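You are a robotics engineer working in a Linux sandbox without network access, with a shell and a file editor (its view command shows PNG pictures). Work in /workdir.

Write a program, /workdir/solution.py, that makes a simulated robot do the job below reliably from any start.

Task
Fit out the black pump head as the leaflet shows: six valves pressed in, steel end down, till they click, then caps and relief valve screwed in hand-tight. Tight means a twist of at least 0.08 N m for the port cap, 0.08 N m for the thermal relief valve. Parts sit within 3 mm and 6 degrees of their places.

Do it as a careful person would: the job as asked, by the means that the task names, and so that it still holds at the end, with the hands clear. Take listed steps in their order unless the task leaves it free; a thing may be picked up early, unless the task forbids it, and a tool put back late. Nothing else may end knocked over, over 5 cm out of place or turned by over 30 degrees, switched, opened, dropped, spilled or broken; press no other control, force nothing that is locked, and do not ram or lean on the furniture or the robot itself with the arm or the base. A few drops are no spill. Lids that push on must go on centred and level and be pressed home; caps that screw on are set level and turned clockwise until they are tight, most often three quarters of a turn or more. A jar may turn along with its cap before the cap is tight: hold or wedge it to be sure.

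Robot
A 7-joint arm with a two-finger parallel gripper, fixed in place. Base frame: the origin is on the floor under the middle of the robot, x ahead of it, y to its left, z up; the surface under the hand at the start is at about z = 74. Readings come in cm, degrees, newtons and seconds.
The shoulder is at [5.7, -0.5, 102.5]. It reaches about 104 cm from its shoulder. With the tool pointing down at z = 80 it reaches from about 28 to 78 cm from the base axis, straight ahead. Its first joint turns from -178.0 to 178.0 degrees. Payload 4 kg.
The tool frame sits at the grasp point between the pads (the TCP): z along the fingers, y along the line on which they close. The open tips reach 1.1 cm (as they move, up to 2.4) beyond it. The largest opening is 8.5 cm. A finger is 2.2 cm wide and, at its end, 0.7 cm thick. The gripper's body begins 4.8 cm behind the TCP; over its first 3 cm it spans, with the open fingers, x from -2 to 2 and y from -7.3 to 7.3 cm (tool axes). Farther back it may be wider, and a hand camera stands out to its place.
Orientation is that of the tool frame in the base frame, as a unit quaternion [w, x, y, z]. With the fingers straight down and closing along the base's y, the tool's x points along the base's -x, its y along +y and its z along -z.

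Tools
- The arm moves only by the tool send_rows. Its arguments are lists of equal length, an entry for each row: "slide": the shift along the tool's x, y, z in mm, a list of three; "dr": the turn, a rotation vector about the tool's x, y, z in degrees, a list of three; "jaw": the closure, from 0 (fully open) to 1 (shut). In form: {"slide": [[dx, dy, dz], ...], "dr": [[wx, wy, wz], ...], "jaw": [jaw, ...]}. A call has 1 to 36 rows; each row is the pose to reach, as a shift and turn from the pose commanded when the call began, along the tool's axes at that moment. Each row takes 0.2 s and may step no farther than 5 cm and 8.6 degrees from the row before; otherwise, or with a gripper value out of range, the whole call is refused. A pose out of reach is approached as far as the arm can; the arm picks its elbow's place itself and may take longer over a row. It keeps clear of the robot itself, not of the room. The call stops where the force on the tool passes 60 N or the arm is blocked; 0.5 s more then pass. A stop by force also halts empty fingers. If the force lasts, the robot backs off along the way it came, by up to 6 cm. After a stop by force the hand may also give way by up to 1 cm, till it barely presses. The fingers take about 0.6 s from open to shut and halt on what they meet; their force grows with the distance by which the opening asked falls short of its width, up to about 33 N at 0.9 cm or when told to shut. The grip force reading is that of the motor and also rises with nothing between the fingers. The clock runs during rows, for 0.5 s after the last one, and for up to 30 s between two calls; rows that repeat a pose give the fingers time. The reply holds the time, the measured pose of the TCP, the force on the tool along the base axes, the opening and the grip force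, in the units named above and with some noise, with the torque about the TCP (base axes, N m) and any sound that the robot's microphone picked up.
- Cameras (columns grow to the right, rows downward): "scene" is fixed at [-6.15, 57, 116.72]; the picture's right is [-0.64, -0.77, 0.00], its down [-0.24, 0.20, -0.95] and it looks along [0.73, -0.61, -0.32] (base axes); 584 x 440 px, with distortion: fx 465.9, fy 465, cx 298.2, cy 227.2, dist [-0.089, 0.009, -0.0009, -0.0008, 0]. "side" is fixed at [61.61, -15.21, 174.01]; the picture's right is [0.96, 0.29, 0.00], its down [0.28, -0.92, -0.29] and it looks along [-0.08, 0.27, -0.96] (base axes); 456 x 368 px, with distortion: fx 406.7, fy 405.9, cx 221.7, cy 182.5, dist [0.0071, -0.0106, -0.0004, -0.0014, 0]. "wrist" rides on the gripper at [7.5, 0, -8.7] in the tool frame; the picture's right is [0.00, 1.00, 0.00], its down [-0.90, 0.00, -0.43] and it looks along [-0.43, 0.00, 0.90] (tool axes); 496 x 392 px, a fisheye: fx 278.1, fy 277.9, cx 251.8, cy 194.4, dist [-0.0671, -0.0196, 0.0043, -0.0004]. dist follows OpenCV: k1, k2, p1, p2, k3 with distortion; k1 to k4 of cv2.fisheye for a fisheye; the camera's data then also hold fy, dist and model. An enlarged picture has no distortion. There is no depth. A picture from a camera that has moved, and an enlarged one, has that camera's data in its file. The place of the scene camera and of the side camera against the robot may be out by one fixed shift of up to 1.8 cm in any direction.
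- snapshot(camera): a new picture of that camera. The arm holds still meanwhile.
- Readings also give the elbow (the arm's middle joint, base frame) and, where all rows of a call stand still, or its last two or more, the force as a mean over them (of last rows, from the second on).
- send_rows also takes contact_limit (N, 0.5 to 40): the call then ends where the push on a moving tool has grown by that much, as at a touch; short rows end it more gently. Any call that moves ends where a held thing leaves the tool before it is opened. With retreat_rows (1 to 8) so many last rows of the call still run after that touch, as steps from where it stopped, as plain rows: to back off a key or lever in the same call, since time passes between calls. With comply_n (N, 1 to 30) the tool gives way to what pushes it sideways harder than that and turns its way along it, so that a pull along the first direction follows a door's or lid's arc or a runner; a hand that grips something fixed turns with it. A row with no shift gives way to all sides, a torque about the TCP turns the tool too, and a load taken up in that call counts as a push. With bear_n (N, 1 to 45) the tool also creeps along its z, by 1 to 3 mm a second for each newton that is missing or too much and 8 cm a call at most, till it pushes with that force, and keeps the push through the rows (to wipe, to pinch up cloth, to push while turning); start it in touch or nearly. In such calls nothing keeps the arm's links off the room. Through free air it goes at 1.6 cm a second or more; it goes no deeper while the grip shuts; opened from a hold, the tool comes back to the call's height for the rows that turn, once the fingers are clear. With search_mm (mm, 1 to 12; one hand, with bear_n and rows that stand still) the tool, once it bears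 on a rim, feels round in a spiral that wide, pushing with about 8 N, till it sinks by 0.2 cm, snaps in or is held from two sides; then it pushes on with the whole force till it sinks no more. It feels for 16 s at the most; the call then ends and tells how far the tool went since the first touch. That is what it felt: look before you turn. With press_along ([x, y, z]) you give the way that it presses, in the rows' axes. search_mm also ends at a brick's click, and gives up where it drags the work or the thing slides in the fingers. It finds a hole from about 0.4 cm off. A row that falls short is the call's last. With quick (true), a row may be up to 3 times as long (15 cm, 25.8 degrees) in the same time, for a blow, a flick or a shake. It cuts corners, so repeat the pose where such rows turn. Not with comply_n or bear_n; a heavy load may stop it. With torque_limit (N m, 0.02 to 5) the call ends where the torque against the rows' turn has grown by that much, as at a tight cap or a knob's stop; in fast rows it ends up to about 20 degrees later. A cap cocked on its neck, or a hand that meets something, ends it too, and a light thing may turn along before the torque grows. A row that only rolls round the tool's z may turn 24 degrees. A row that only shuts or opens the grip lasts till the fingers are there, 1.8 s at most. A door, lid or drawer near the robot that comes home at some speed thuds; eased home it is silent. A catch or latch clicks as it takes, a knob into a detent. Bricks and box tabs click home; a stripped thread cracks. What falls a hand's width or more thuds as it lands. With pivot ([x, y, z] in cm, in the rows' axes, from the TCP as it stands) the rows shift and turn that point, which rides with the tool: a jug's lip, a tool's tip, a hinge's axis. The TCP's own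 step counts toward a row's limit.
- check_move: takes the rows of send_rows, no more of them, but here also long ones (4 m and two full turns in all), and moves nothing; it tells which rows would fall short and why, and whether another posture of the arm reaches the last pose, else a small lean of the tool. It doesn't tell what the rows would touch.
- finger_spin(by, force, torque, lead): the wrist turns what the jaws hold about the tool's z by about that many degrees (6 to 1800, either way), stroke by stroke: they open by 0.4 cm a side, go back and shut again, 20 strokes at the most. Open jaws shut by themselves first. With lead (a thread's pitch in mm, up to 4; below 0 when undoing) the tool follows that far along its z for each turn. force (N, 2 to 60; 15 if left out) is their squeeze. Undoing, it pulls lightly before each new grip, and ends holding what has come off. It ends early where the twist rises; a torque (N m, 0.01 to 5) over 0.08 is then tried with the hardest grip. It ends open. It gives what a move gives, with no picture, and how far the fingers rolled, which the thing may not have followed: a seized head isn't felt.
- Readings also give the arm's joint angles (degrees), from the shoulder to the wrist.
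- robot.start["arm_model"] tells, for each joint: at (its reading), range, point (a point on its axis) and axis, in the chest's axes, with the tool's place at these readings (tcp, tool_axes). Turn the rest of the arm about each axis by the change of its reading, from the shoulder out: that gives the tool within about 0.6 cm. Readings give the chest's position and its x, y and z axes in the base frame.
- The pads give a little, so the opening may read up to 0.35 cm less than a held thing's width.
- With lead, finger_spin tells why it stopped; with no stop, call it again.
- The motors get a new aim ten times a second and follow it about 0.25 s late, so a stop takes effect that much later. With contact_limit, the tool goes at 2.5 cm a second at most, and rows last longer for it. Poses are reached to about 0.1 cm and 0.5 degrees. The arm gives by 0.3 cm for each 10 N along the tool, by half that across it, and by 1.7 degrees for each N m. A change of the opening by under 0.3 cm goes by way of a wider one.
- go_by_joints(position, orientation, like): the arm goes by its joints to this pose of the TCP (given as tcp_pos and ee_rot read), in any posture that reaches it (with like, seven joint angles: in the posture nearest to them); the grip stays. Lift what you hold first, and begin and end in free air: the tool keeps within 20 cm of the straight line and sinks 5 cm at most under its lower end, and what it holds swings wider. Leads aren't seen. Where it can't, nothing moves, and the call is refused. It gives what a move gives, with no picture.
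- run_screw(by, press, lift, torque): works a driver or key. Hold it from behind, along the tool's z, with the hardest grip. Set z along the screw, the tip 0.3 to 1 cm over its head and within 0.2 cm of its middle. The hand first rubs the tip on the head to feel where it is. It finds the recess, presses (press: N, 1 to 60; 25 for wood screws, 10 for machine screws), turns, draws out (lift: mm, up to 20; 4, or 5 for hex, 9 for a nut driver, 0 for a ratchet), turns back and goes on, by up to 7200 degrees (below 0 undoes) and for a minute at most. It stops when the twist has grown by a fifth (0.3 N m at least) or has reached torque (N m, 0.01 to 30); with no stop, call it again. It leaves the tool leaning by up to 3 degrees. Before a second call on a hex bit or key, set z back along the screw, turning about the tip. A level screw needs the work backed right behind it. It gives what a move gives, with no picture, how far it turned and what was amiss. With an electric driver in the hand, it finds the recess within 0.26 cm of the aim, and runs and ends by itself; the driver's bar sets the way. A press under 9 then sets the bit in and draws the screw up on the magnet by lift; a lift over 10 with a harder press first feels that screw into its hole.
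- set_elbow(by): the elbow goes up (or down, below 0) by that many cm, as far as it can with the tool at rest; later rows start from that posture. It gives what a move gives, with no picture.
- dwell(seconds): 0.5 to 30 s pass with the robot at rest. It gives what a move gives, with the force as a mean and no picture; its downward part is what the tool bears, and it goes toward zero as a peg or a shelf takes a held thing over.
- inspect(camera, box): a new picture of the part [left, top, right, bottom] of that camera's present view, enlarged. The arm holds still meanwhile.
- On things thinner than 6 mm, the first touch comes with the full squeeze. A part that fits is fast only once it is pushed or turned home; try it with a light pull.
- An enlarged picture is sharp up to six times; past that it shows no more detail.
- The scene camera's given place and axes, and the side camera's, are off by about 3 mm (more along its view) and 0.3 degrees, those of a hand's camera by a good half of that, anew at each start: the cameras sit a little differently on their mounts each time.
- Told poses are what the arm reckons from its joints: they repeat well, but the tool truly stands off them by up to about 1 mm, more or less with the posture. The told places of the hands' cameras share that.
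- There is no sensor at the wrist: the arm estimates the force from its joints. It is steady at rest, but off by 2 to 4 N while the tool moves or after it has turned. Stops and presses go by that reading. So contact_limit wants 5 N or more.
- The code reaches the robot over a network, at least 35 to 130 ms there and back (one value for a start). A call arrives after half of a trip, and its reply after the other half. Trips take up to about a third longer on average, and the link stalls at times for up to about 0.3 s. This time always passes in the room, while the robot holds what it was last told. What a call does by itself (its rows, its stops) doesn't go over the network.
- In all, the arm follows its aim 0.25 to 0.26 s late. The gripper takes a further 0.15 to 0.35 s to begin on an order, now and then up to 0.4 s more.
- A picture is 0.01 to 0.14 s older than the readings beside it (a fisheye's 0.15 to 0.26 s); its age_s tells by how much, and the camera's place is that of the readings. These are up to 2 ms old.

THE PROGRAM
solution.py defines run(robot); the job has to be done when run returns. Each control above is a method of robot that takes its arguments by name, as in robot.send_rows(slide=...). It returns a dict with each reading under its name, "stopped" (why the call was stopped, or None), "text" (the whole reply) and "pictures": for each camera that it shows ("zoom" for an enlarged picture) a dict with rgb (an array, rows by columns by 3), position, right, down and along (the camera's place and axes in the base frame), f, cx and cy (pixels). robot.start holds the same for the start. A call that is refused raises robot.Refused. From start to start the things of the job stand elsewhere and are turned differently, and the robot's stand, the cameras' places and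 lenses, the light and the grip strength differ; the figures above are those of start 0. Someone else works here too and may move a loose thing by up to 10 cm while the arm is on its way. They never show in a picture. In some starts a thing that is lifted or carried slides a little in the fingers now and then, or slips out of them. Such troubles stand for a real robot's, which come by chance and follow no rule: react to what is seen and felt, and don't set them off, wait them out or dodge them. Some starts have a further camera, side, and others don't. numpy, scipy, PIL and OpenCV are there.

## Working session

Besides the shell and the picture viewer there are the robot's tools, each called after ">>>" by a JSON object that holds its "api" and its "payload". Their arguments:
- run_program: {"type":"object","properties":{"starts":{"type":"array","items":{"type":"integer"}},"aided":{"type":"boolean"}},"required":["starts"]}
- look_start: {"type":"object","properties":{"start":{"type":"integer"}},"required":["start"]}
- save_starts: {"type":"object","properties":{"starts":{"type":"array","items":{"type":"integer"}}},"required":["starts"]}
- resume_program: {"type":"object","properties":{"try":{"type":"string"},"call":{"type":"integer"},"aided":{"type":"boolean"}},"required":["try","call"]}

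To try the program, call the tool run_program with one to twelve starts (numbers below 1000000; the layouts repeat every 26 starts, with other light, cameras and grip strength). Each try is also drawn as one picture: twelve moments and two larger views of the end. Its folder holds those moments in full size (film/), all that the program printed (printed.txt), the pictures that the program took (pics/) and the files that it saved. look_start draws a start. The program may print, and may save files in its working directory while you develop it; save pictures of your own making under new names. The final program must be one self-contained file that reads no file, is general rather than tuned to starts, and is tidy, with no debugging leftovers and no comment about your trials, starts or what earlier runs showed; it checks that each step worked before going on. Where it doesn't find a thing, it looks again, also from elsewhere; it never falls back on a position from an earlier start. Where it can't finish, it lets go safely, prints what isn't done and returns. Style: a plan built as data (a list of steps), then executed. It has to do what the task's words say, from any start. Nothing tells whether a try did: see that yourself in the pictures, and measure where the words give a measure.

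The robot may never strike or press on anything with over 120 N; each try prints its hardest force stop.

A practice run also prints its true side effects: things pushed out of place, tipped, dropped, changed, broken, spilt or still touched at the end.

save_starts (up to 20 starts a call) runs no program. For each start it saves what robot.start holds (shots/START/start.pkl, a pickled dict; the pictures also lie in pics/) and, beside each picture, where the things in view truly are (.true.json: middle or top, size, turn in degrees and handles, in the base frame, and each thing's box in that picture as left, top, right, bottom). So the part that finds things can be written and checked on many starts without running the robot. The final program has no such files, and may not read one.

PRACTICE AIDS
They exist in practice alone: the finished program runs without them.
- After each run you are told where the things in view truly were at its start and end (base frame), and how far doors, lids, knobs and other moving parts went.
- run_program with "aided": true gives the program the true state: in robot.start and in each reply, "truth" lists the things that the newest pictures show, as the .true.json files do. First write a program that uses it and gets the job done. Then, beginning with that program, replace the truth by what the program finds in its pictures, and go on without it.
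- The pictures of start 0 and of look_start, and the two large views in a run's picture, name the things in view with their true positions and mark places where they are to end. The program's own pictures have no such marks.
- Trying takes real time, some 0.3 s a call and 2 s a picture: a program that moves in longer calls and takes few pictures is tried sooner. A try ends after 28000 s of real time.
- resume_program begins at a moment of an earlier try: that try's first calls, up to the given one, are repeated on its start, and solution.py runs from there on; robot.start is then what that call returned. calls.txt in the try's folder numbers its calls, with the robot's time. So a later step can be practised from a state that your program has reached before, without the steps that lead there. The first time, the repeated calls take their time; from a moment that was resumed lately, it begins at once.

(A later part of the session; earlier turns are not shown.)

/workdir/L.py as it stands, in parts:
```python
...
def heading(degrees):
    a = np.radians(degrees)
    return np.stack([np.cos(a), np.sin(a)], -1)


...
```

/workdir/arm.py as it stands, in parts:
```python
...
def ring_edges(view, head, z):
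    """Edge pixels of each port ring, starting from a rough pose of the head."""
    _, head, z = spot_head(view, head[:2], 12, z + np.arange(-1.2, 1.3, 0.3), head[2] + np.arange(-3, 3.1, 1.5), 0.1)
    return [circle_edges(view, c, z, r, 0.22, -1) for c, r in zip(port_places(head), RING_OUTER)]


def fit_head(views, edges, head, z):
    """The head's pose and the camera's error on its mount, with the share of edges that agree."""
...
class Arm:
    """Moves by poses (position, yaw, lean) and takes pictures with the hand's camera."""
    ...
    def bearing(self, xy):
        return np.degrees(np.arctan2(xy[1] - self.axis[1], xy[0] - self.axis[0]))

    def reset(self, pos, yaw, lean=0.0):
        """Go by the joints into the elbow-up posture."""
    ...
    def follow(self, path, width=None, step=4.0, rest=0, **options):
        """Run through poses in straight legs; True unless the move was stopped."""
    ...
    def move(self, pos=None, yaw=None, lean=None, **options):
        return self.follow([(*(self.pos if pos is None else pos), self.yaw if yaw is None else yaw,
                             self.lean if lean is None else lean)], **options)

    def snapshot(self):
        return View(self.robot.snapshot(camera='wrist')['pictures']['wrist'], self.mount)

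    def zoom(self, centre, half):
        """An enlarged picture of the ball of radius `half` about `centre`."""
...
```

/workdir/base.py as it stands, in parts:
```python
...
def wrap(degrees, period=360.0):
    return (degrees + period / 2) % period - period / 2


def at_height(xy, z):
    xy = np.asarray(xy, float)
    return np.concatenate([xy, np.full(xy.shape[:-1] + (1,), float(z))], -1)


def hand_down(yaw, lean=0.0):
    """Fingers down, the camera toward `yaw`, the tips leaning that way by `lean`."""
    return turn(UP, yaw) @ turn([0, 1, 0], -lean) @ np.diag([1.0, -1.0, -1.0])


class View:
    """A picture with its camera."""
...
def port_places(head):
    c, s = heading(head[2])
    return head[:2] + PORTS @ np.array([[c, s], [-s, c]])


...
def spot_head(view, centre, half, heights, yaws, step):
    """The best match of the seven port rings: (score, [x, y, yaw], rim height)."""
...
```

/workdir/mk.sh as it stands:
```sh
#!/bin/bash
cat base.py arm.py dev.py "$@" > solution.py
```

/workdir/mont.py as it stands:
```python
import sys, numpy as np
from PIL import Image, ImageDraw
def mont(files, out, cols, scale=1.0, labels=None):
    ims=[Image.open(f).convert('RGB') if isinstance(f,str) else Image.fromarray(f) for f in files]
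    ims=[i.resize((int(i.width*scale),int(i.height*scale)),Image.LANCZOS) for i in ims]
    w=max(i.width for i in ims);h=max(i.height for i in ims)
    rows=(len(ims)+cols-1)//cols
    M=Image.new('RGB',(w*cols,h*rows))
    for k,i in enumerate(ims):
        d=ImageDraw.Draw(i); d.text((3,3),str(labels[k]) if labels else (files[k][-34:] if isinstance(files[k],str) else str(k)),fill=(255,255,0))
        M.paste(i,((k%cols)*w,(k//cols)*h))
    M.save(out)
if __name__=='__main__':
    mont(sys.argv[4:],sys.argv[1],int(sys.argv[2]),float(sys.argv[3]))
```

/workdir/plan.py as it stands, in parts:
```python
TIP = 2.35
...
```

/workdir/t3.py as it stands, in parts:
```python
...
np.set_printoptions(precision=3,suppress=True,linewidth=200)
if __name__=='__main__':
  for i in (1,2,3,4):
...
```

View /workdir/v/a.png

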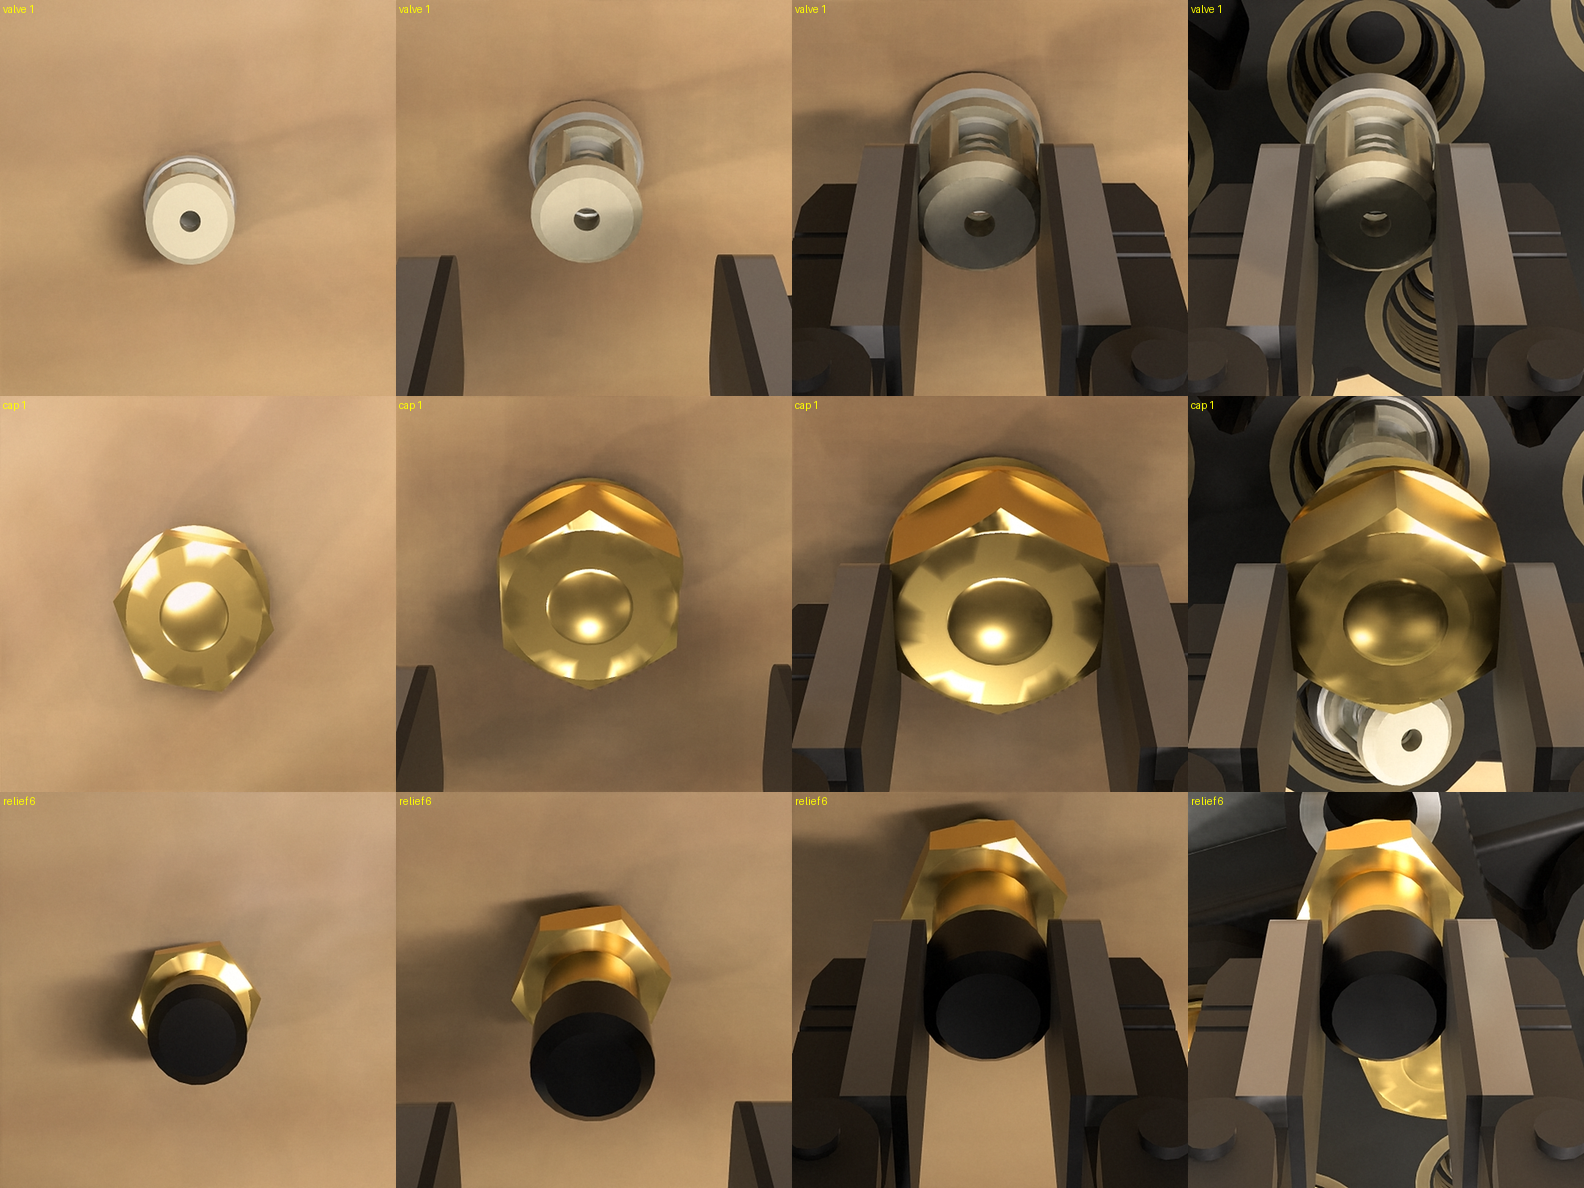

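```bash
cd /workdir && python -c "
from mont import mont
mont([f'shots/{s}/pics/000_wrist.png' for s in range(26)],'v/a.png',6,0.62,list(range(26)))"; ls shots/1 shots/1/pics
```

```text
shots/1:
pics
start.pkl

shots/1/pics:
000_scene.json
000_scene.png
000_scene.true.json
000_side.json
000_side.png
000_side.true.json
000_wrist.json
000_wrist.png
000_wrist.true.json
```

View /workdir/v/a.png

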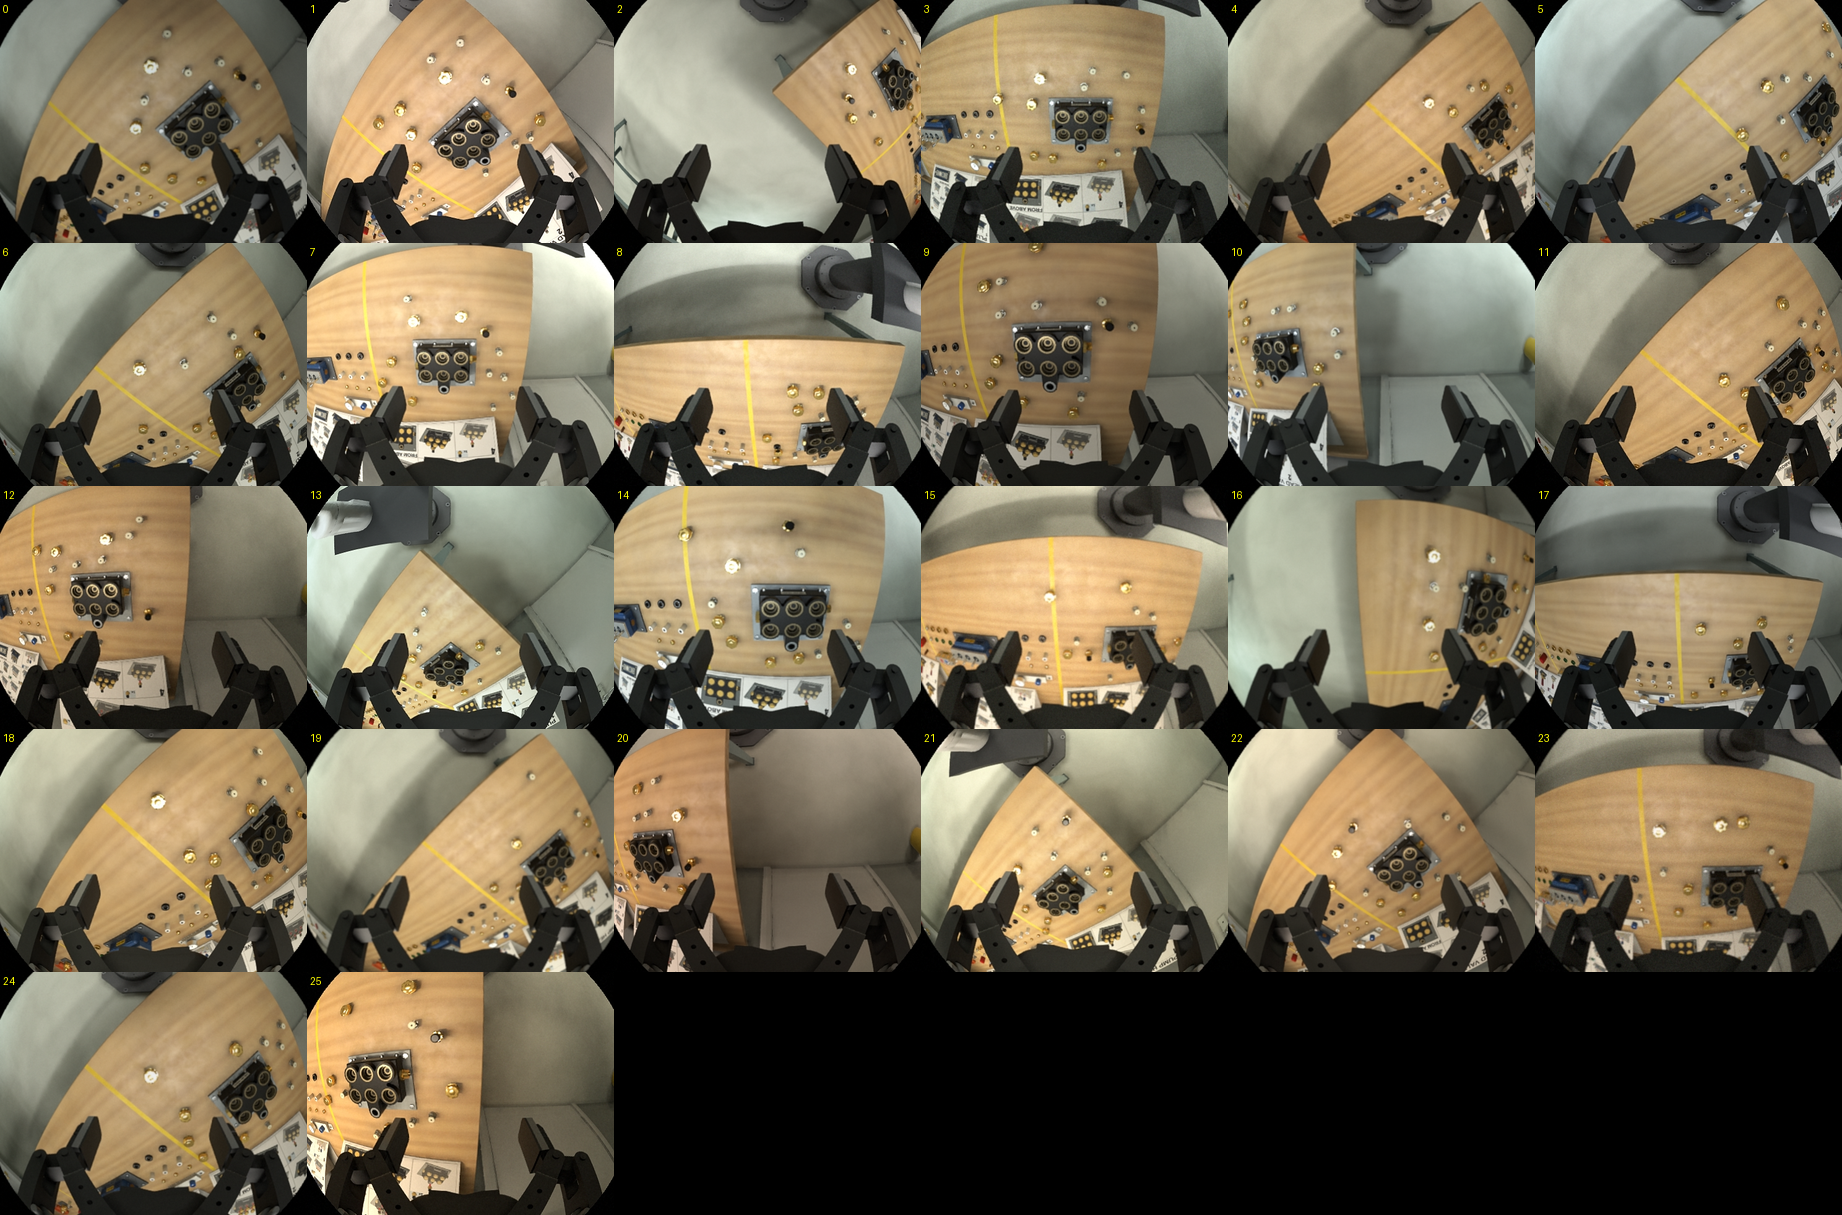

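```bash
cd /workdir && python - <<'E'
import pickle,numpy as np
s=pickle.load(open('shots/7/start.pkl','rb'))
print(s.keys())
print(s['arm_model'])
import json
for t in json.load(open('shots/7/pics/000_scene.true.json'))[:40] if isinstance(json.load(open('shots/7/pics/000_scene.true.json')),list) else json.load(open('shots/7/pics/000_scene.true.json')).items(): print(str(t)[:170])
print(pickle.load(open('heads.pkl','rb'))[7])
E
```

```text
dict_keys(['stopped', 'text', 't', 'tcp_pos', 'ee_rot', 'force', 'wrist_torque', 'gripper_width', 'grip_force', 'joint angles', 'elbow', 'chest position', 'chest axes', 'pictures', 'arm_model'])
{'at': [-1.17, 13.76, 35.67, 84.15, -8.02, 84.59, -143.17], 'range': [[-175.0, 175.0], [-126.0, 126.0], [-175.0, 175.0], [2.0, 145.0], [-175.0, 175.0], [-117.0, 117.0], [-175.0, 175.0]], 'point': [[6.0, 0.0, -12.84], [5.99, -0.54, 0.0], [10.98, -1.28, 20.43], [16.36, -0.87, 40.78], [33.34, -12.79, 38.75], [41.8, -19.1, 37.76], [41.82, -19.09, 21.01]], 'axis': [[0.0, 0.0, 1.0], [0.0205, 0.9998, 0.0], [-0.2379, 0.0049, -0.9713], [0.5829, 0.8006, -0.1387], [-0.7971, 0.5965, 0.0933], [0.5992, 0.8006, 0.0002], [-0.0009, 0.0005, 1.0]], 'slides': [False, False, False, False, False, False, False], 'tcp': [41.83, -19.1, 6.81], 'tool_axes': [[-1.0, -0.0004, -0.0009], [-0.0004, 1.0, -0.0005], [0.0009, -0.0005, -1.0]]}
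('time_s', 0.0)
('things', [{'name': 'check valve', 'centre': [36.5, -33.2, 75.2], 'size': [1.9, 1.9, 2.4], 'yaw': 137.0, 'tilt': 0, 'foot_top_z': [74.0, 76.4], 'box': [365, 301, 377, 31
[ 54.05 -24.14 270.  ]
```

```bash
cd /workdir && cat > lay.py <<'E'
import pickle,json,numpy as np,sys
from L import *
H=pickle.load(open('heads.pkl','rb'))
def things(s):
    out=[]
    for c in ('scene','side','wrist'):
        try: T=json.load(open(f'shots/{s}/pics/000_{c}.true.json'))['things']
        except FileNotFoundError: continue
        for t in T:
            if not any(o['name']==t['name'] and np.linalg.norm(np.subtract(o['centre'],t['centre']))<.3 for o in out): out.append(t)
    return out
if __name__=='__main__':
  for s in map(int,sys.argv[1:]):
    h=H[s%26];print(s,h)
    c,sn=heading(h[2])
    for t in things(s):
        d=np.array(t['centre'][:2])-h[:2]
        print('  ',t['name'][:16].ljust(16),t['centre'],np.round([d@[c,sn],d@[-sn,c]],1),'r=%.0f'%np.hypot(t['centre'][0]-6,t['centre'][1]),t['size'],t['yaw'])
E
python lay.py 7
```

```text
7 [ 54.05 -24.14 270.  ]
   check valve      [36.5, -33.2, 75.2] [  9.1 -17.6] r=45 [1.9, 1.9, 2.4] 137.0
   check valve      [57.9, -11.3, 75.2] [-12.8   3.8] r=53 [1.9, 1.9, 2.4] 36.0
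   check valve      [51.3, -9.0, 75.2] [-15.1  -2.8] r=46 [1.9, 1.9, 2.4] -84.0
   check valve      [70.7, -8.9, 75.2] [-15.2  16.6] r=65 [1.9, 1.9, 2.4] 146.0
   check valve      [59.3, -6.7, 75.2] [-17.4   5.2] r=54 [1.9, 1.9, 2.4] -139.0
   check valve      [66.2, -3.1, 75.2] [-21.   12.1] r=60 [1.9, 1.9, 2.4] -21.0
   port cap         [68.7, -35.4, 75.1] [11.3 14.6] r=72 [2.7, 3.1, 2.2] 91.0
   port cap         [54.4, -40.0, 75.1] [15.9  0.3] r=63 [2.7, 3.1, 2.2] 106.0
   port cap         [61.8, -44.9, 75.1] [20.8  7.7] r=72 [2.7, 3.1, 2.2] 16.0
   port cap         [42.7, -31.7, 75.1] [  7.6 -11.4] r=48 [2.7, 3.1, 2.2] -168.0
   port cap         [41.8, -19.3, 75.1] [ -4.8 -12.3] r=41 [2.7, 3.1, 2.2] 38.0
   port cap         [68.2, -45.7, 75.1] [21.6 14.2] r=77 [2.7, 3.1, 2.2] 46.0
   thermal relief v [45.6, -13.2, 76.1] [-10.9  -8.5] r=42 [2.5, 2.2, 4.3] 42.0
```

```bash
cd /workdir && cat > dev.py <<'E'
import pickle, time, builtins
_LOG = open('log.txt', 'w')
def log(*a):
    builtins.print(*a, file=_LOG, flush=True)
def _short(s):
    return (s or '').replace('the force on the tool changed by as much as was asked', 'CONTACT').replace("; the commanded pose now lies on the row's line, as far along it as the tool got", '').replace('; the commanded pose is now the measured one', ';meas')
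class Spy:
    """Logs every call."""
    def __init__(s, robot):
        s._r = robot; s.start = robot.start; s.Refused = robot.Refused; s.truth = robot.start.get('truth'); s.n = 0; s.pics = []; s.last = robot.start; s.tag = ''; s.calls = []
    def __getattr__(s, name):
        f = getattr(s._r, name)
        def call(**k):
            r = f(**k); s.n += 1
            if r.get('truth') is not None: s.truth = r['truth']
            if 'tcp_pos' in r:
                s.last = r
                extra = [l for l in r['text'].split('\n') if not l.startswith(('t:', 'tcp_pos', 'ee_rot', 'force:', 'wrist_t', 'gripper_w', 'grip_f', 'elbow', 'chest', 'joint', 'mean force', 'stopped'))]
                o = {a: b for a, b in k.items() if a not in ('slide', 'dr', 'jaw', 'position', 'orientation', 'like')}
                log(f"  #{s.n} {name}{o or ''} t={r['t']} p={r['tcp_pos']} F={r['force']} w={r['gripper_width']} g={r['grip_force']} q={[round(x) for x in r['joint angles']]}", _short(r['stopped']), extra or '')
                s.calls.append(dict(n=s.n, name=name, tag=s.tag, **{a: b for a, b in r.items() if a != 'pictures'}))
            elif name == 'check_move':
                log(f"  #{s.n} check", r)
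            for c, p in (r.get('pictures') or {}).items():
                s.pics.append(dict(n=s.n, tag=s.tag, cam=k.get('camera'), pic=p, truth=r.get('truth'), tcp=s.last['tcp_pos'], rot=s.last['ee_rot'], width=s.last['gripper_width']))
            return r
        return call
    def save(s):
        pickle.dump(s.pics, open('pics.pkl', 'wb')); pickle.dump(s.calls, open('calls.pkl', 'wb'))

E
cat > e7.py <<'E'
print=log
def run(robot):
    robot=Spy(robot)
    try: job(robot)
    finally: robot.save()
def setup(robot):
    a=Arm(robot)
    v=View(robot.start['pictures']['wrist'])
    sc,h,z=spot_head(v,v.eye[:2]+[8,0],45,[79.8],range(0,360,3),0.2);print(sc,h)
    b=a.bearing(h)
    a.reset([*(h[:2]-4*heading(b)),95],b)
    views=[];robot.tag='head'
    for y in (b+90,b,b-90):
        a.move([*(h[:2]-4*heading(y)),88],y,width=8.5,rest=2)
        views.append(a.zoom(at_height(h[:2],79.8),10))
    edges=[ring_edges(v,h,79.8) for v in views]
    h,m,q=fit_head(views,edges,h,79.8);print(h,m,q)
    spot=port_places(h)[[0,1,3,4]].mean(0)
    a.move([*spot,83.2],b,width=0)
    a.move([*spot,80.5],contact_limit=6,step=0.25)
    rim=a.at[2]-TIP;print('rim',rim)
    a.move([*spot,86.5])
    h,a.mount,q=fit_head(views,edges,h,rim);print('HEAD',h.tolist(),a.mount.tolist(),q,rim)
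    return a,h,rim
def job(robot):
    a,h,rim=setup(robot)
    def find(name,xy):
        t=min([t for t in robot.truth if t['name']==name],key=lambda t:np.linalg.norm(np.array(t['centre'][:2])-xy));print('   T',t);return t
    a.follow([(42,-25.5,86.5,a.yaw,0),(42,-25.5,77.5,a.yaw,0)])
    a.move([42,-25.5,75.5],contact_limit=6,step=0.25);bench=a.at[2]-TIP;print('bench',bench);a.move([42,-25.5,86.5])
    def looks(c,tag,yaws=(0,),side=False):
        robot.tag=tag;b=a.bearing(c)
        a.move([*(c[:2]-7.5*heading(b)),86.5],b,0,width=8.5,rest=2);a.zoom(c,3)
        for y in yaws:
            a.move([*(c[:2]-1*heading(b+y)),83],b+y,0,rest=2);a.zoom(c,3)
        if side:
            y=b-90;R=hand_down(y,-40);d=R@np.array([-0.43,0,0.9]);eye=c-17*d;pos=eye-R@a.eye_in_hand
            a.move([*pos[:2],88],y,-40);a.move(pos,rest=2,contact_limit=10);a.zoom(c,3);a.move([*pos[:2],88]);
    def flip(name,tipA,yawA,lA,tipB,yawB,lB,w):
        pA=tipA-TIP*hand_down(yawA,lA)[:,2];pB=tipB-TIP*hand_down(yawB,lB)[:,2]
        a.move([*a.pos[:2],88]);a.move([*pA[:2],88],yawA,lA,width=w);a.move(pA+[0,0,3]);a.move(pA,contact_limit=8,step=0.5);a.move(width=0,rest=1);find(name,tipA[:2])
        a.move(pA+[0,0,5]);a.move(pB+[0,0,5],yawB,lB);find(name,tipB[:2]);a.move(pB+[0,0,1]);a.move(pB-[0,0,0.5],contact_limit=6,step=0.25);print('   put err',a.at-pB);find(name,tipB[:2])
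        a.move(width=w);a.move(a.pos+[0,0,4],rest=2);a.move([*a.pos[:2],88]);return find(name,tipB[:2])
    for name,xy,H,r,up,w in (('check valve',(36.5,-33.2),2.4,0.92,1.2,3.4),('port cap',(41.8,-19.3),2.2,1.5,1.15,4.6),('thermal relief valve',(45.6,-13.2),4.3,1.1,2.9,3.4)):
        print('==',name)
        a.move([*xy,88],a.bearing(xy),0,rest=1);a.snapshot();t=find(name,xy);c=np.array(t['centre'])
        looks(c,name+' up',(0,-90),side=True)
        # to the work spot, lying, top toward -heading
        spot=np.array([38.,-8.]) if name!='check valve' else np.array([40,-2.]);y=a.bearing(spot)-90
        yA=a.bearing(c)-90
        if name=='port cap': yA=yA+wrap(t['yaw']+90-yA,60)
        t=flip(name,at_height(c[:2],bench+up),yA,-30,at_height(spot,bench+max(r,1.15)),y,60,w);c=np.array(t['centre'])
        looks(c,name+' lying',(0,-90,60),side=False)
        if name!='thermal relief valve':
            # from the foot side: to upside down
            t=flip(name,at_height(c[:2],bench+max(r,0.8)),y,-30,at_height(c[:2],bench+H/2),y,60,w);c=np.array(t['centre'])
            looks(c,name+' down',(0,-90))
            yA=y+(wrap(t['yaw']+90-y,60) if name=='port cap' else 0)
            t=flip(name,at_height(c[:2],bench+H/2),yA,60,at_height(spot,bench+r),y,-30,w);c=np.array(t['centre'])
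            looks(c,name+' lying2',(30,))
        home=np.array(xy)
        t=flip(name,at_height(c[:2]-(up-H/2)*heading(y),bench+max(r,1.15)),y,60,at_height(home,bench+up),a.bearing(home)-90,-30,w)
E
./mk.sh plan.py e7.py
```

```text
(no output)
```

>>> {"api": "run_program", "payload": {"starts": [7], "aided": true}}

```text
start 7: the program crashed; ended at 104 s after 57 calls; force stops 0; side effects: none; picture: runs/009_start7/film.png
truly, at the start (base frame, cm): check valve middle [36.5, -33.2, 75.2], turned 137.0 degrees; check valve middle [57.9, -11.3, 75.2], turned 36.0 degrees; check valve middle [51.3, -9.0, 75.2], turned -84.0 degrees; check valve middle [70.7, -8.9, 75.2], turned 146.0 degrees; check valve middle [59.3, -6.7, 75.2], turned -139.0 degrees; check valve middle [66.2, -3.1, 75.2], turned -21.0 degrees; port cap middle [68.7, -35.4, 75.1], turned 91.0 degrees; port cap middle [54.4, -40.0, 75.1], turned 106.0 degrees; port cap middle [61.8, -44.9, 75.1], turned 16.0 degrees; port cap middle [42.7, -31.7, 75.1], turned -168.0 degrees; port cap middle [41.8, -19.3, 75.1], turned 38.0 degrees; port cap middle [68.2, -45.7, 75.1], turned 46.0 degrees; thermal relief valve middle [45.6, -13.2, 76.1], turned 42.0 degrees
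truly, at the end (base frame, cm): 
Traceback (most recent call last):
  File "solution.py", line 306, in run
    try: job(robot)
         ~~~^^^^^^^
  File "solution.py", line 358, in job
    t=flip(name,at_height(c[:2],bench+max(r,0.8)),y,-30,at_height(c[:2],bench+H/2),y,60,w);c=np.array(t['centre'])
  File "solution.py", line 345, in flip
    a.move(width=w);a.move(a.pos+[0,0,4],rest=2);a.move([*a.pos[:2],88]);return find(name,tipB[:2])
                                                                                ~~~~^^^^^^^^^^^^^^^
  File "solution.py", line 330, in find
    t=min([t for t in robot.truth if t['name']==name],key=lambda t:np.linalg.norm(np.array(t['centre'][:2])-xy));print('   T',t);return t
ValueError: min() iterable argument is empty
```

```bash
cd /workdir && cut -c1-200 runs/009_start7/log.txt | tail -62; python - <<'E'
import pickle
from mont import mont
P=pickle.load(open('runs/009_start7/pics.pkl','rb'))
sel=[p for p in P if p['tag']!='head']
mont([p['pic']['rgb'] for p in sel],'v/a.png',4,0.9,[p['tag'] for p in sel])
E
```

```text
0.7904508113861084 [ 53.85 -24.14 270.  ]
  #1 go_by_joints t=11.0 p=[50.27, -22.32, 94.95] F=[-1.0, 0.4, -0.3] w=8.53 g=0.1 q=[-29, 30, -4, 84, 2, 66, -1]  
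  #2 send_rows t=14.4 p=[52.05, -27.7, 88.01] F=[-0.9, 0.6, -0.1] w=8.53 g=0.1 q=[-44, 42, -24, 81, 18, 61, 80]  
  #4 send_rows t=18.0 p=[50.28, -22.34, 88.05] F=[-1.2, 0.2, -1.4] w=8.53 g=0.0 q=[-28, 35, -2, 90, 1, 55, -1]  
  #6 send_rows t=21.5 p=[55.64, -20.54, 87.99] F=[-1.1, 0.9, -0.8] w=8.53 g=0.0 q=[-10, 40, 22, 82, -16, 61, -81]  
[ 53.97712551 -23.89046265 269.90907798] [ 0.17007937  0.05500721 -0.05552315  0.00025051 -0.00020669 -0.00026427] 1.0
  #8 send_rows t=26.2 p=[53.95, -21.62, 83.17] F=[-0.9, -0.3, 0.6] w=0.0 g=19.9 q=[-26, 42, -3, 87, 2, 52, -4]  
  #9 send_rows{'contact_limit': 6} t=28.2 p=[53.94, -21.62, 82.2] F=[1.0, 1.0, 0.4] w=0.0 g=21.0 q=[-26, 43, -2, 87, 2, 50, -4] stopped in row 7: CONTACT; the commanded pose now lies on the row's line
rim 79.85000000000001
  #10 send_rows t=29.2 p=[53.98, -21.51, 86.5] F=[0.0, 0.5, -0.7] w=0.0 g=21.0 q=[-26, 39, -2, 85, 2, 56, -4]  
HEAD [53.97702848185099, -23.89038589369007, 269.90911517463667] [0.17004449729312437, 0.07636998330489396, -0.10063111749352928, 0.00023698565131060562, -0.00020662961296933754, -0.000265016151753206
  #11 send_rows t=31.3 p=[42.09, -25.55, 77.41] F=[0.3, 1.5, -0.2] w=0.0 g=21.1 q=[-37, 40, -2, 107, 2, 33, 7]  
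  #12 send_rows{'contact_limit': 6} t=33.2 p=[42.08, -25.52, 76.4] F=[-0.9, -1.3, 0.2] w=0.0 g=20.9 q=[-37, 41, -2, 107, 2, 32, 7] stopped in row 7: CONTACT; the commanded pose now lies on the row's l
bench 74.05000000000001
  #13 send_rows t=34.6 p=[41.97, -25.46, 86.51] F=[0.0, -0.4, -0.7] w=0.0 g=21.1 q=[-37, 30, -2, 103, 1, 47, 7]  
== check valve
  #14 send_rows t=36.0 p=[36.47, -33.17, 88.01] F=[-0.6, -1.2, -1.1] w=0.0 g=20.8 q=[-45, 30, 4, 100, -3, 50, 3]  
   T {'name': 'check valve', 'centre': [36.5, -33.2, 75.2], 'size': [1.9, 1.9, 2.4], 'yaw': 137.0, 'tilt': 0, 'foot_top_z': [74.0, 76.4]}
  #16 send_rows t=37.7 p=[31.4, -27.65, 86.45] F=[-0.7, -0.6, -0.1] w=8.48 g=0.1 q=[-45, 23, 4, 116, -2, 41, 3]  
  #18 send_rows t=39.3 p=[35.79, -32.41, 82.92] F=[-0.9, -0.4, -0.8] w=8.48 g=0.1 q=[-45, 33, 4, 106, -3, 41, 3]  
  #20 send_rows t=42.8 p=[37.2, -32.47, 82.99] F=[-0.1, -0.2, 0.3] w=8.48 g=0.0 q=[-27, 37, 30, 104, -24, 46, -69]  
  #22 send_rows t=44.7 p=[33.54, -36.06, 88.02] F=[0.1, -1.2, -0.6] w=8.48 g=0.0 q=[-68, 42, 13, 92, -43, 76, -36]  
  #23 send_rows{'contact_limit': 10} t=48.9 p=[33.52, -36.04, 80.22] F=[0.0, -0.5, -0.9] w=8.48 g=0.0 q=[-69, 50, 11, 94, -46, 69, -30]  
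  #25 send_rows t=50.2 p=[33.58, -35.99, 88.07] F=[-0.1, -0.6, 0.0] w=8.48 g=0.1 q=[-67, 42, 13, 92, -43, 76, -36]  
  #26 send_rows t=51.0 p=[33.57, -35.99, 88.02] F=[-0.3, -0.4, -0.2] w=8.48 g=0.0 q=[-68, 42, 13, 92, -43, 76, -36]  
  #27 send_rows t=52.1 p=[35.61, -34.0, 88.0] F=[-0.1, -0.7, 0.6] w=3.4 g=0.1 q=[-58, 37, 15, 97, -40, 67, -43]  
  #28 send_rows t=53.2 p=[35.62, -33.99, 80.26] F=[0.8, -0.6, -0.1] w=3.4 g=0.1 q=[-60, 45, 13, 100, -45, 58, -36]  
  #29 send_rows{'contact_limit': 8} t=55.0 p=[35.64, -33.97, 77.3] F=[-0.8, -0.2, 0.0] w=3.4 g=0.1 q=[-60, 48, 12, 100, -47, 55, -33]  
  #30 send_rows t=56.4 p=[35.63, -33.97, 77.29] F=[-1.0, -0.1, 0.1] w=1.67 g=25.7 q=[-60, 48, 12, 100, -47, 55, -33]  
   T {'name': 'check valve', 'centre': [36.5, -33.1, 75.2], 'size': [1.9, 1.9, 2.4], 'yaw': 137.0, 'tilt': 0, 'foot_top_z': [74.0, 76.4]}
  #31 send_rows t=57.4 p=[35.56, -33.97, 82.32] F=[-0.6, 0.3, -0.2] w=1.67 g=25.7 q=[-59, 42, 14, 100, -44, 60, -37]  
  #32 send_rows t=61.0 p=[40.09, 0.12, 81.29] F=[0.1, 0.9, -0.7] w=1.67 g=25.7 q=[70, 68, 52, 108, 3, 55, -123]  
   T {'name': 'check valve', 'centre': [40.0, -2.0, 80.1], 'size': [1.9, 1.9, 2.4], 'yaw': 176.0, 'tilt': 90, 'foot_top_z': [79.0, 81.1]}
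  #33 send_rows t=61.9 p=[40.13, 0.06, 77.3] F=[-0.1, 2.0, -0.4] w=1.67 g=25.9 q=[68, 72, 49, 106, 1, 53, -124]  
  #34 send_rows{'contact_limit': 6} t=63.8 p=[40.05, 0.01, 76.14] F=[-1.4, 0.5, 1.3] w=1.67 g=26.0 q=[68, 74, 48, 106, 0, 52, -125] stopped in row 6: CONTACT; the commanded pose now lies on the row's 
   put err [-0.06950869 -0.02164777 -0.235     ]
   T {'name': 'check valve', 'centre': [39.9, -2.1, 74.9], 'size': [1.9, 1.9, 2.4], 'yaw': 176.0, 'tilt': 90, 'foot_top_z': [73.9, 76.0]}
  #35 send_rows t=65.2 p=[40.06, 0.03, 76.13] F=[-0.9, -0.1, 0.9] w=3.43 g=0.0 q=[68, 74, 48, 105, 0, 53, -124]  
  #36 send_rows t=66.5 p=[40.08, 0.02, 80.15] F=[-0.5, 1.1, 0.8] w=3.43 g=0.1 q=[69, 69, 51, 107, 2, 55, -122]  
  #37 send_rows t=67.5 p=[40.14, 0.03, 88.0] F=[-0.7, 0.2, -0.8] w=3.43 g=0.1 q=[72, 60, 57, 108, 7, 61, -118]  
   T {'name': 'check valve', 'centre': [40.3, -2.0, 74.9], 'size': [1.9, 1.9, 2.4], 'yaw': 176.0, 'tilt': 94, 'foot_top_z': [73.6, 76.3]}
  #38 send_rows t=72.3 p=[32.87, -1.59, 86.58] F=[-1.1, -1.1, 0.2] w=8.48 g=0.2 q=[-10, 13, -7, 133, 2, 34, -2]  
  #40 send_rows t=73.8 p=[39.34, -1.88, 82.97] F=[-1.5, -1.7, 0.1] w=8.48 g=0.1 q=[-7, 24, -5, 124, 4, 31, -4]  
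  #42 send_rows t=77.4 p=[40.45, -1.01, 82.99] F=[-1.2, -0.5, 0.3] w=8.48 g=0.2 q=[14, 26, 21, 123, -16, 34, -75]  
  #44 send_rows t=82.6 p=[39.81, -2.86, 83.01] F=[-1.4, -1.2, 0.0] w=8.48 g=0.2 q=[-22, 27, -21, 123, 17, 33, 45]  
  #46 send_rows t=83.7 p=[39.85, -2.89, 88.06] F=[-0.6, -1.4, 1.3] w=8.48 g=0.1 q=[-25, 20, -25, 120, 12, 43, 49]  
  #47 send_rows t=88.5 p=[40.31, -3.21, 88.03] F=[-1.5, -1.8, 1.0] w=3.4 g=0.1 q=[-27, 27, 4, 116, -34, 57, -40]  
  #48 send_rows t=89.5 p=[40.22, -3.17, 79.93] F=[-0.4, -3.2, 0.5] w=3.4 g=0.1 q=[-28, 38, 1, 119, -40, 45, -30]  
  #49 send_rows{'contact_limit': 8} t=91.3 p=[40.26, -3.2, 77.03] F=[0.2, 1.3, 1.2] w=3.4 g=0.1 q=[-30, 42, 0, 119, -42, 41, -26]  
  #50 send_rows t=93.2 p=[40.25, -3.19, 77.03] F=[0.3, 0.6, 0.6] w=1.89 g=26.0 q=[-29, 42, 0, 119, -42, 41, -26]  
   T {'name': 'check valve', 'centre': [40.3, -2.0, 74.9], 'size': [1.9, 1.9, 2.4], 'yaw': 175.0, 'tilt': 94, 'foot_top_z': [73.5, 76.3]}
  #51 send_rows t=94.3 p=[40.33, -3.13, 82.02] F=[-0.5, 0.8, 0.0] w=1.89 g=25.5 q=[-29, 35, 0, 118, -38, 48, -33]  
  #52 send_rows t=97.4 p=[40.48, 0.09, 81.4] F=[0.8, 2.8, -0.4] w=1.89 g=26.4 q=[68, 66, 49, 107, 6, 56, -125]  
   T {'name': 'check valve', 'centre': [40.3, -2.0, 80.2], 'size': [1.9, 1.9, 2.4], 'yaw': 147.0, 'tilt': 176, 'foot_top_z': [78.9, 81.5]}
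  #53 send_rows t=98.2 p=[40.48, 0.09, 77.39] F=[-0.1, 2.8, 0.5] w=1.89 g=25.8 q=[66, 71, 47, 105, 4, 54, -127]  
  #54 send_rows{'contact_limit': 6} t=100.1 p=[40.47, 0.08, 76.42] F=[1.2, 0.5, 0.5] w=1.89 g=26.0 q=[66, 72, 46, 105, 3, 53, -127] stopped in row 6: CONTACT; the commanded pose now lies on the row's 
   put err [ 0.05049131  0.04835223 -0.005     ]
   T {'name': 'check valve', 'centre': [40.3, -2.0, 75.2], 'size': [1.9, 1.9, 2.4], 'yaw': 147.0, 'tilt': 176, 'foot_top_z': [74.0, 76.5]}
  #55 send_rows t=101.3 p=[40.46, 0.08, 76.42] F=[0.5, -0.1, -0.2] w=3.35 g=0.1 q=[66, 72, 46, 105, 3, 53, -127]  
  #56 send_rows t=102.5 p=[40.46, 0.03, 80.38] F=[1.9, 1.2, -0.7] w=3.35 g=0.0 q=[68, 68, 49, 107, 5, 55, -125]  
  #57 send_rows t=103.5 p=[40.44, -0.0, 88.02] F=[-0.2, 0.3, -2.3] w=3.35 g=0.0 q=[70, 58, 54, 108, 10, 61, -121]  
```

View /workdir/v/a.png

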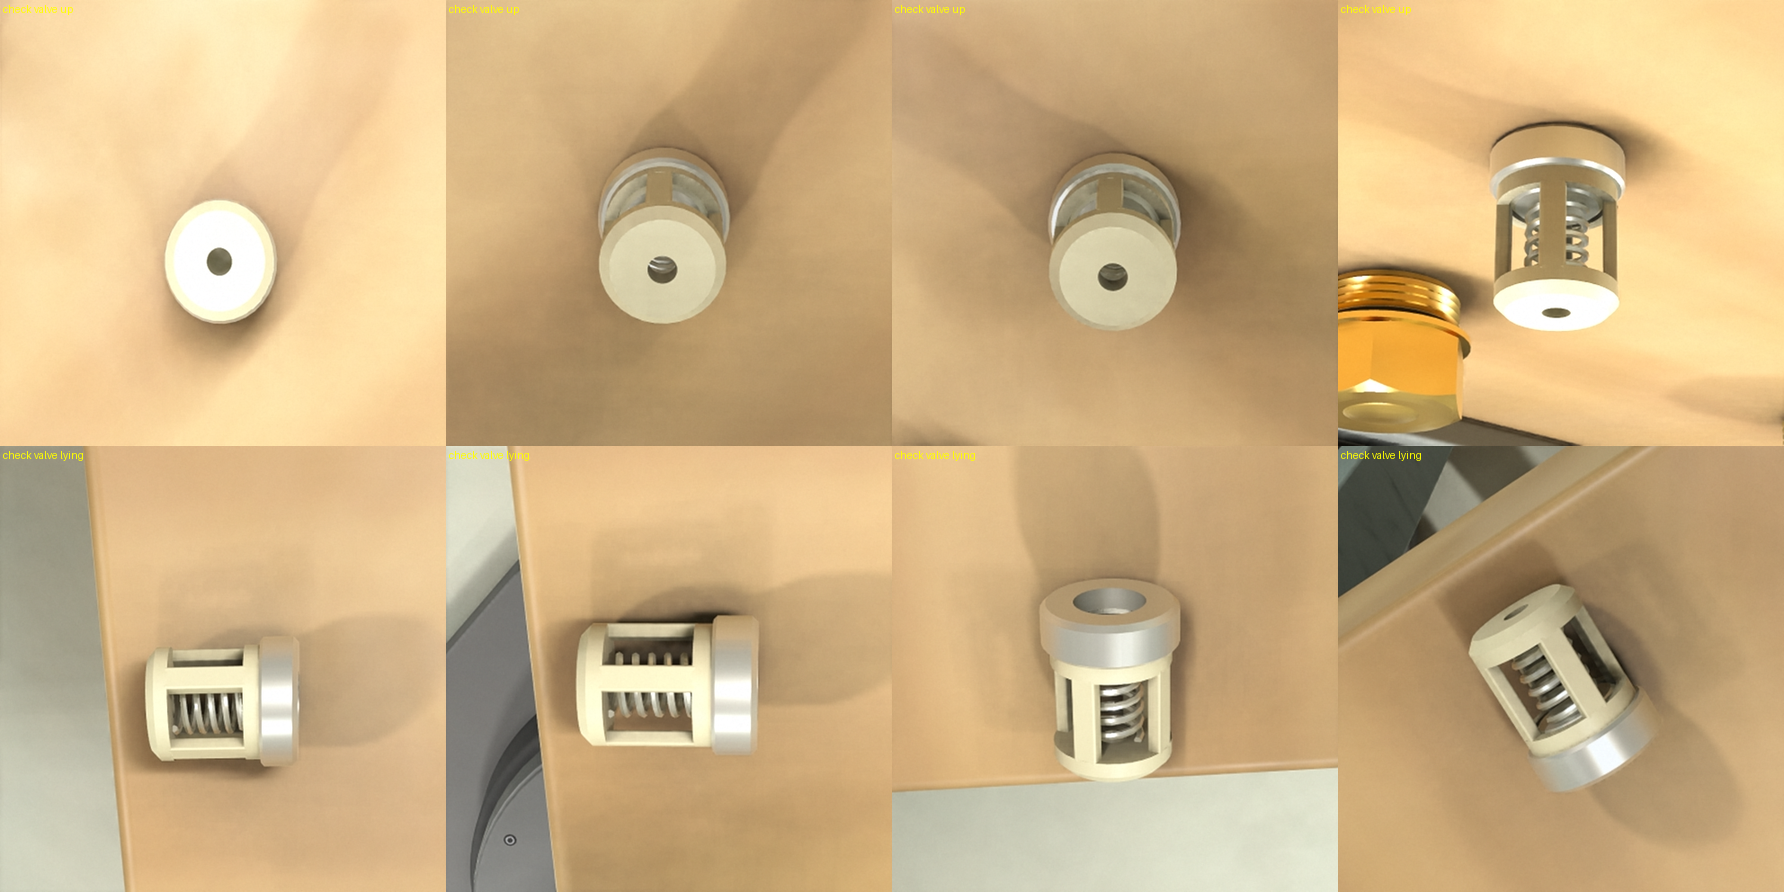

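```bash
cd /workdir && python - <<'E'
s=open('e7.py').read()
s=s.replace("t=min([t for t in robot.truth if t['name']==name],key=lambda t:np.linalg.norm(np.array(t['centre'][:2])-xy));print('   T',t);return t","t=min([t for t in robot.truth if t['name']==name],key=lambda t:np.linalg.norm(np.array(t['centre'][:2])-xy),default=None);print('   T',t);return t")
s=s.replace("a.move([*a.pos[:2],88]);return find(name,tipB[:2])","a.move([*a.pos[:2],88]);a.move([*(tipB[:2]-4*heading(a.bearing(tipB))),88],a.bearing(tipB),0,rest=1);a.snapshot();return find(name,tipB[:2])")
s=s.replace("spot=np.array([38.,-8.]) if name!='check valve' else np.array([40,-2.]);","spot=np.array([42.,-43.]);")
s=s.replace("        looks(c,name+' up',(0,-90),side=True)\n","        looks(c,name+' up',(0,-90),side=name!='check valve')\n")
s=s.replace("y=b-90;R=hand_down(y,-40)","y=b-(90 if 'cap' in tag else 120);R=hand_down(y,-40)")
open('e7.py','w').write(s)
E
./mk.sh plan.py e7.py
```

```text
(no output)
```

>>> {"api": "run_program", "payload": {"starts": [7], "aided": true}}

```text
start 7: the program ran to its end; ended at 361 s after 229 calls; force stops 0; side effects: none; picture: runs/010_start7/film.png
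truly, at the start (base frame, cm): check valve middle [36.5, -33.2, 75.2], turned 137.0 degrees; check valve middle [57.9, -11.3, 75.2], turned 36.0 degrees; check valve middle [51.3, -9.0, 75.2], turned -84.0 degrees; check valve middle [70.7, -8.9, 75.2], turned 146.0 degrees; check valve middle [59.3, -6.7, 75.2], turned -139.0 degrees; check valve middle [66.2, -3.1, 75.2], turned -21.0 degrees; port cap middle [68.7, -35.4, 75.1], turned 91.0 degrees; port cap middle [54.4, -40.0, 75.1], turned 106.0 degrees; port cap middle [61.8, -44.9, 75.1], turned 16.0 degrees; port cap middle [42.7, -31.7, 75.1], turned -168.0 degrees; port cap middle [41.8, -19.3, 75.1], turned 38.0 degrees; port cap middle [68.2, -45.7, 75.1], turned 46.0 degrees; thermal relief valve middle [45.6, -13.2, 76.1], turned 42.0 degrees
truly, at the end (base frame, cm): check valve middle [36.5, -33.1, 75.2], turned 174.0 degrees; check valve middle [57.9, -11.3, 75.2], turned 36.0 degrees; check valve middle [51.3, -9.0, 75.2], turned -84.0 degrees; check valve middle [70.7, -8.9, 75.2], turned 146.0 degrees; check valve middle [59.3, -6.7, 75.2], turned -139.0 degrees; check valve middle [66.2, -3.1, 75.2], turned -21.0 degrees; port cap middle [68.7, -35.4, 75.1], turned 91.0 degrees; port cap middle [54.4, -40.0, 75.1], turned 106.0 degrees; port cap middle [61.8, -44.9, 75.1], turned 16.0 degrees; port cap middle [42.7, -31.7, 75.1], turned -168.0 degrees; port cap middle [39.8, -45.6, 75.1], turned -151.0 degrees; port cap middle [68.2, -45.7, 75.1], turned 46.0 degrees; thermal relief valve middle [40.8, -43.1, 76.1], turned 20.0 degrees; oil seal middle [52.5, -52.1, 74.4], turned 95.0 degrees
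```

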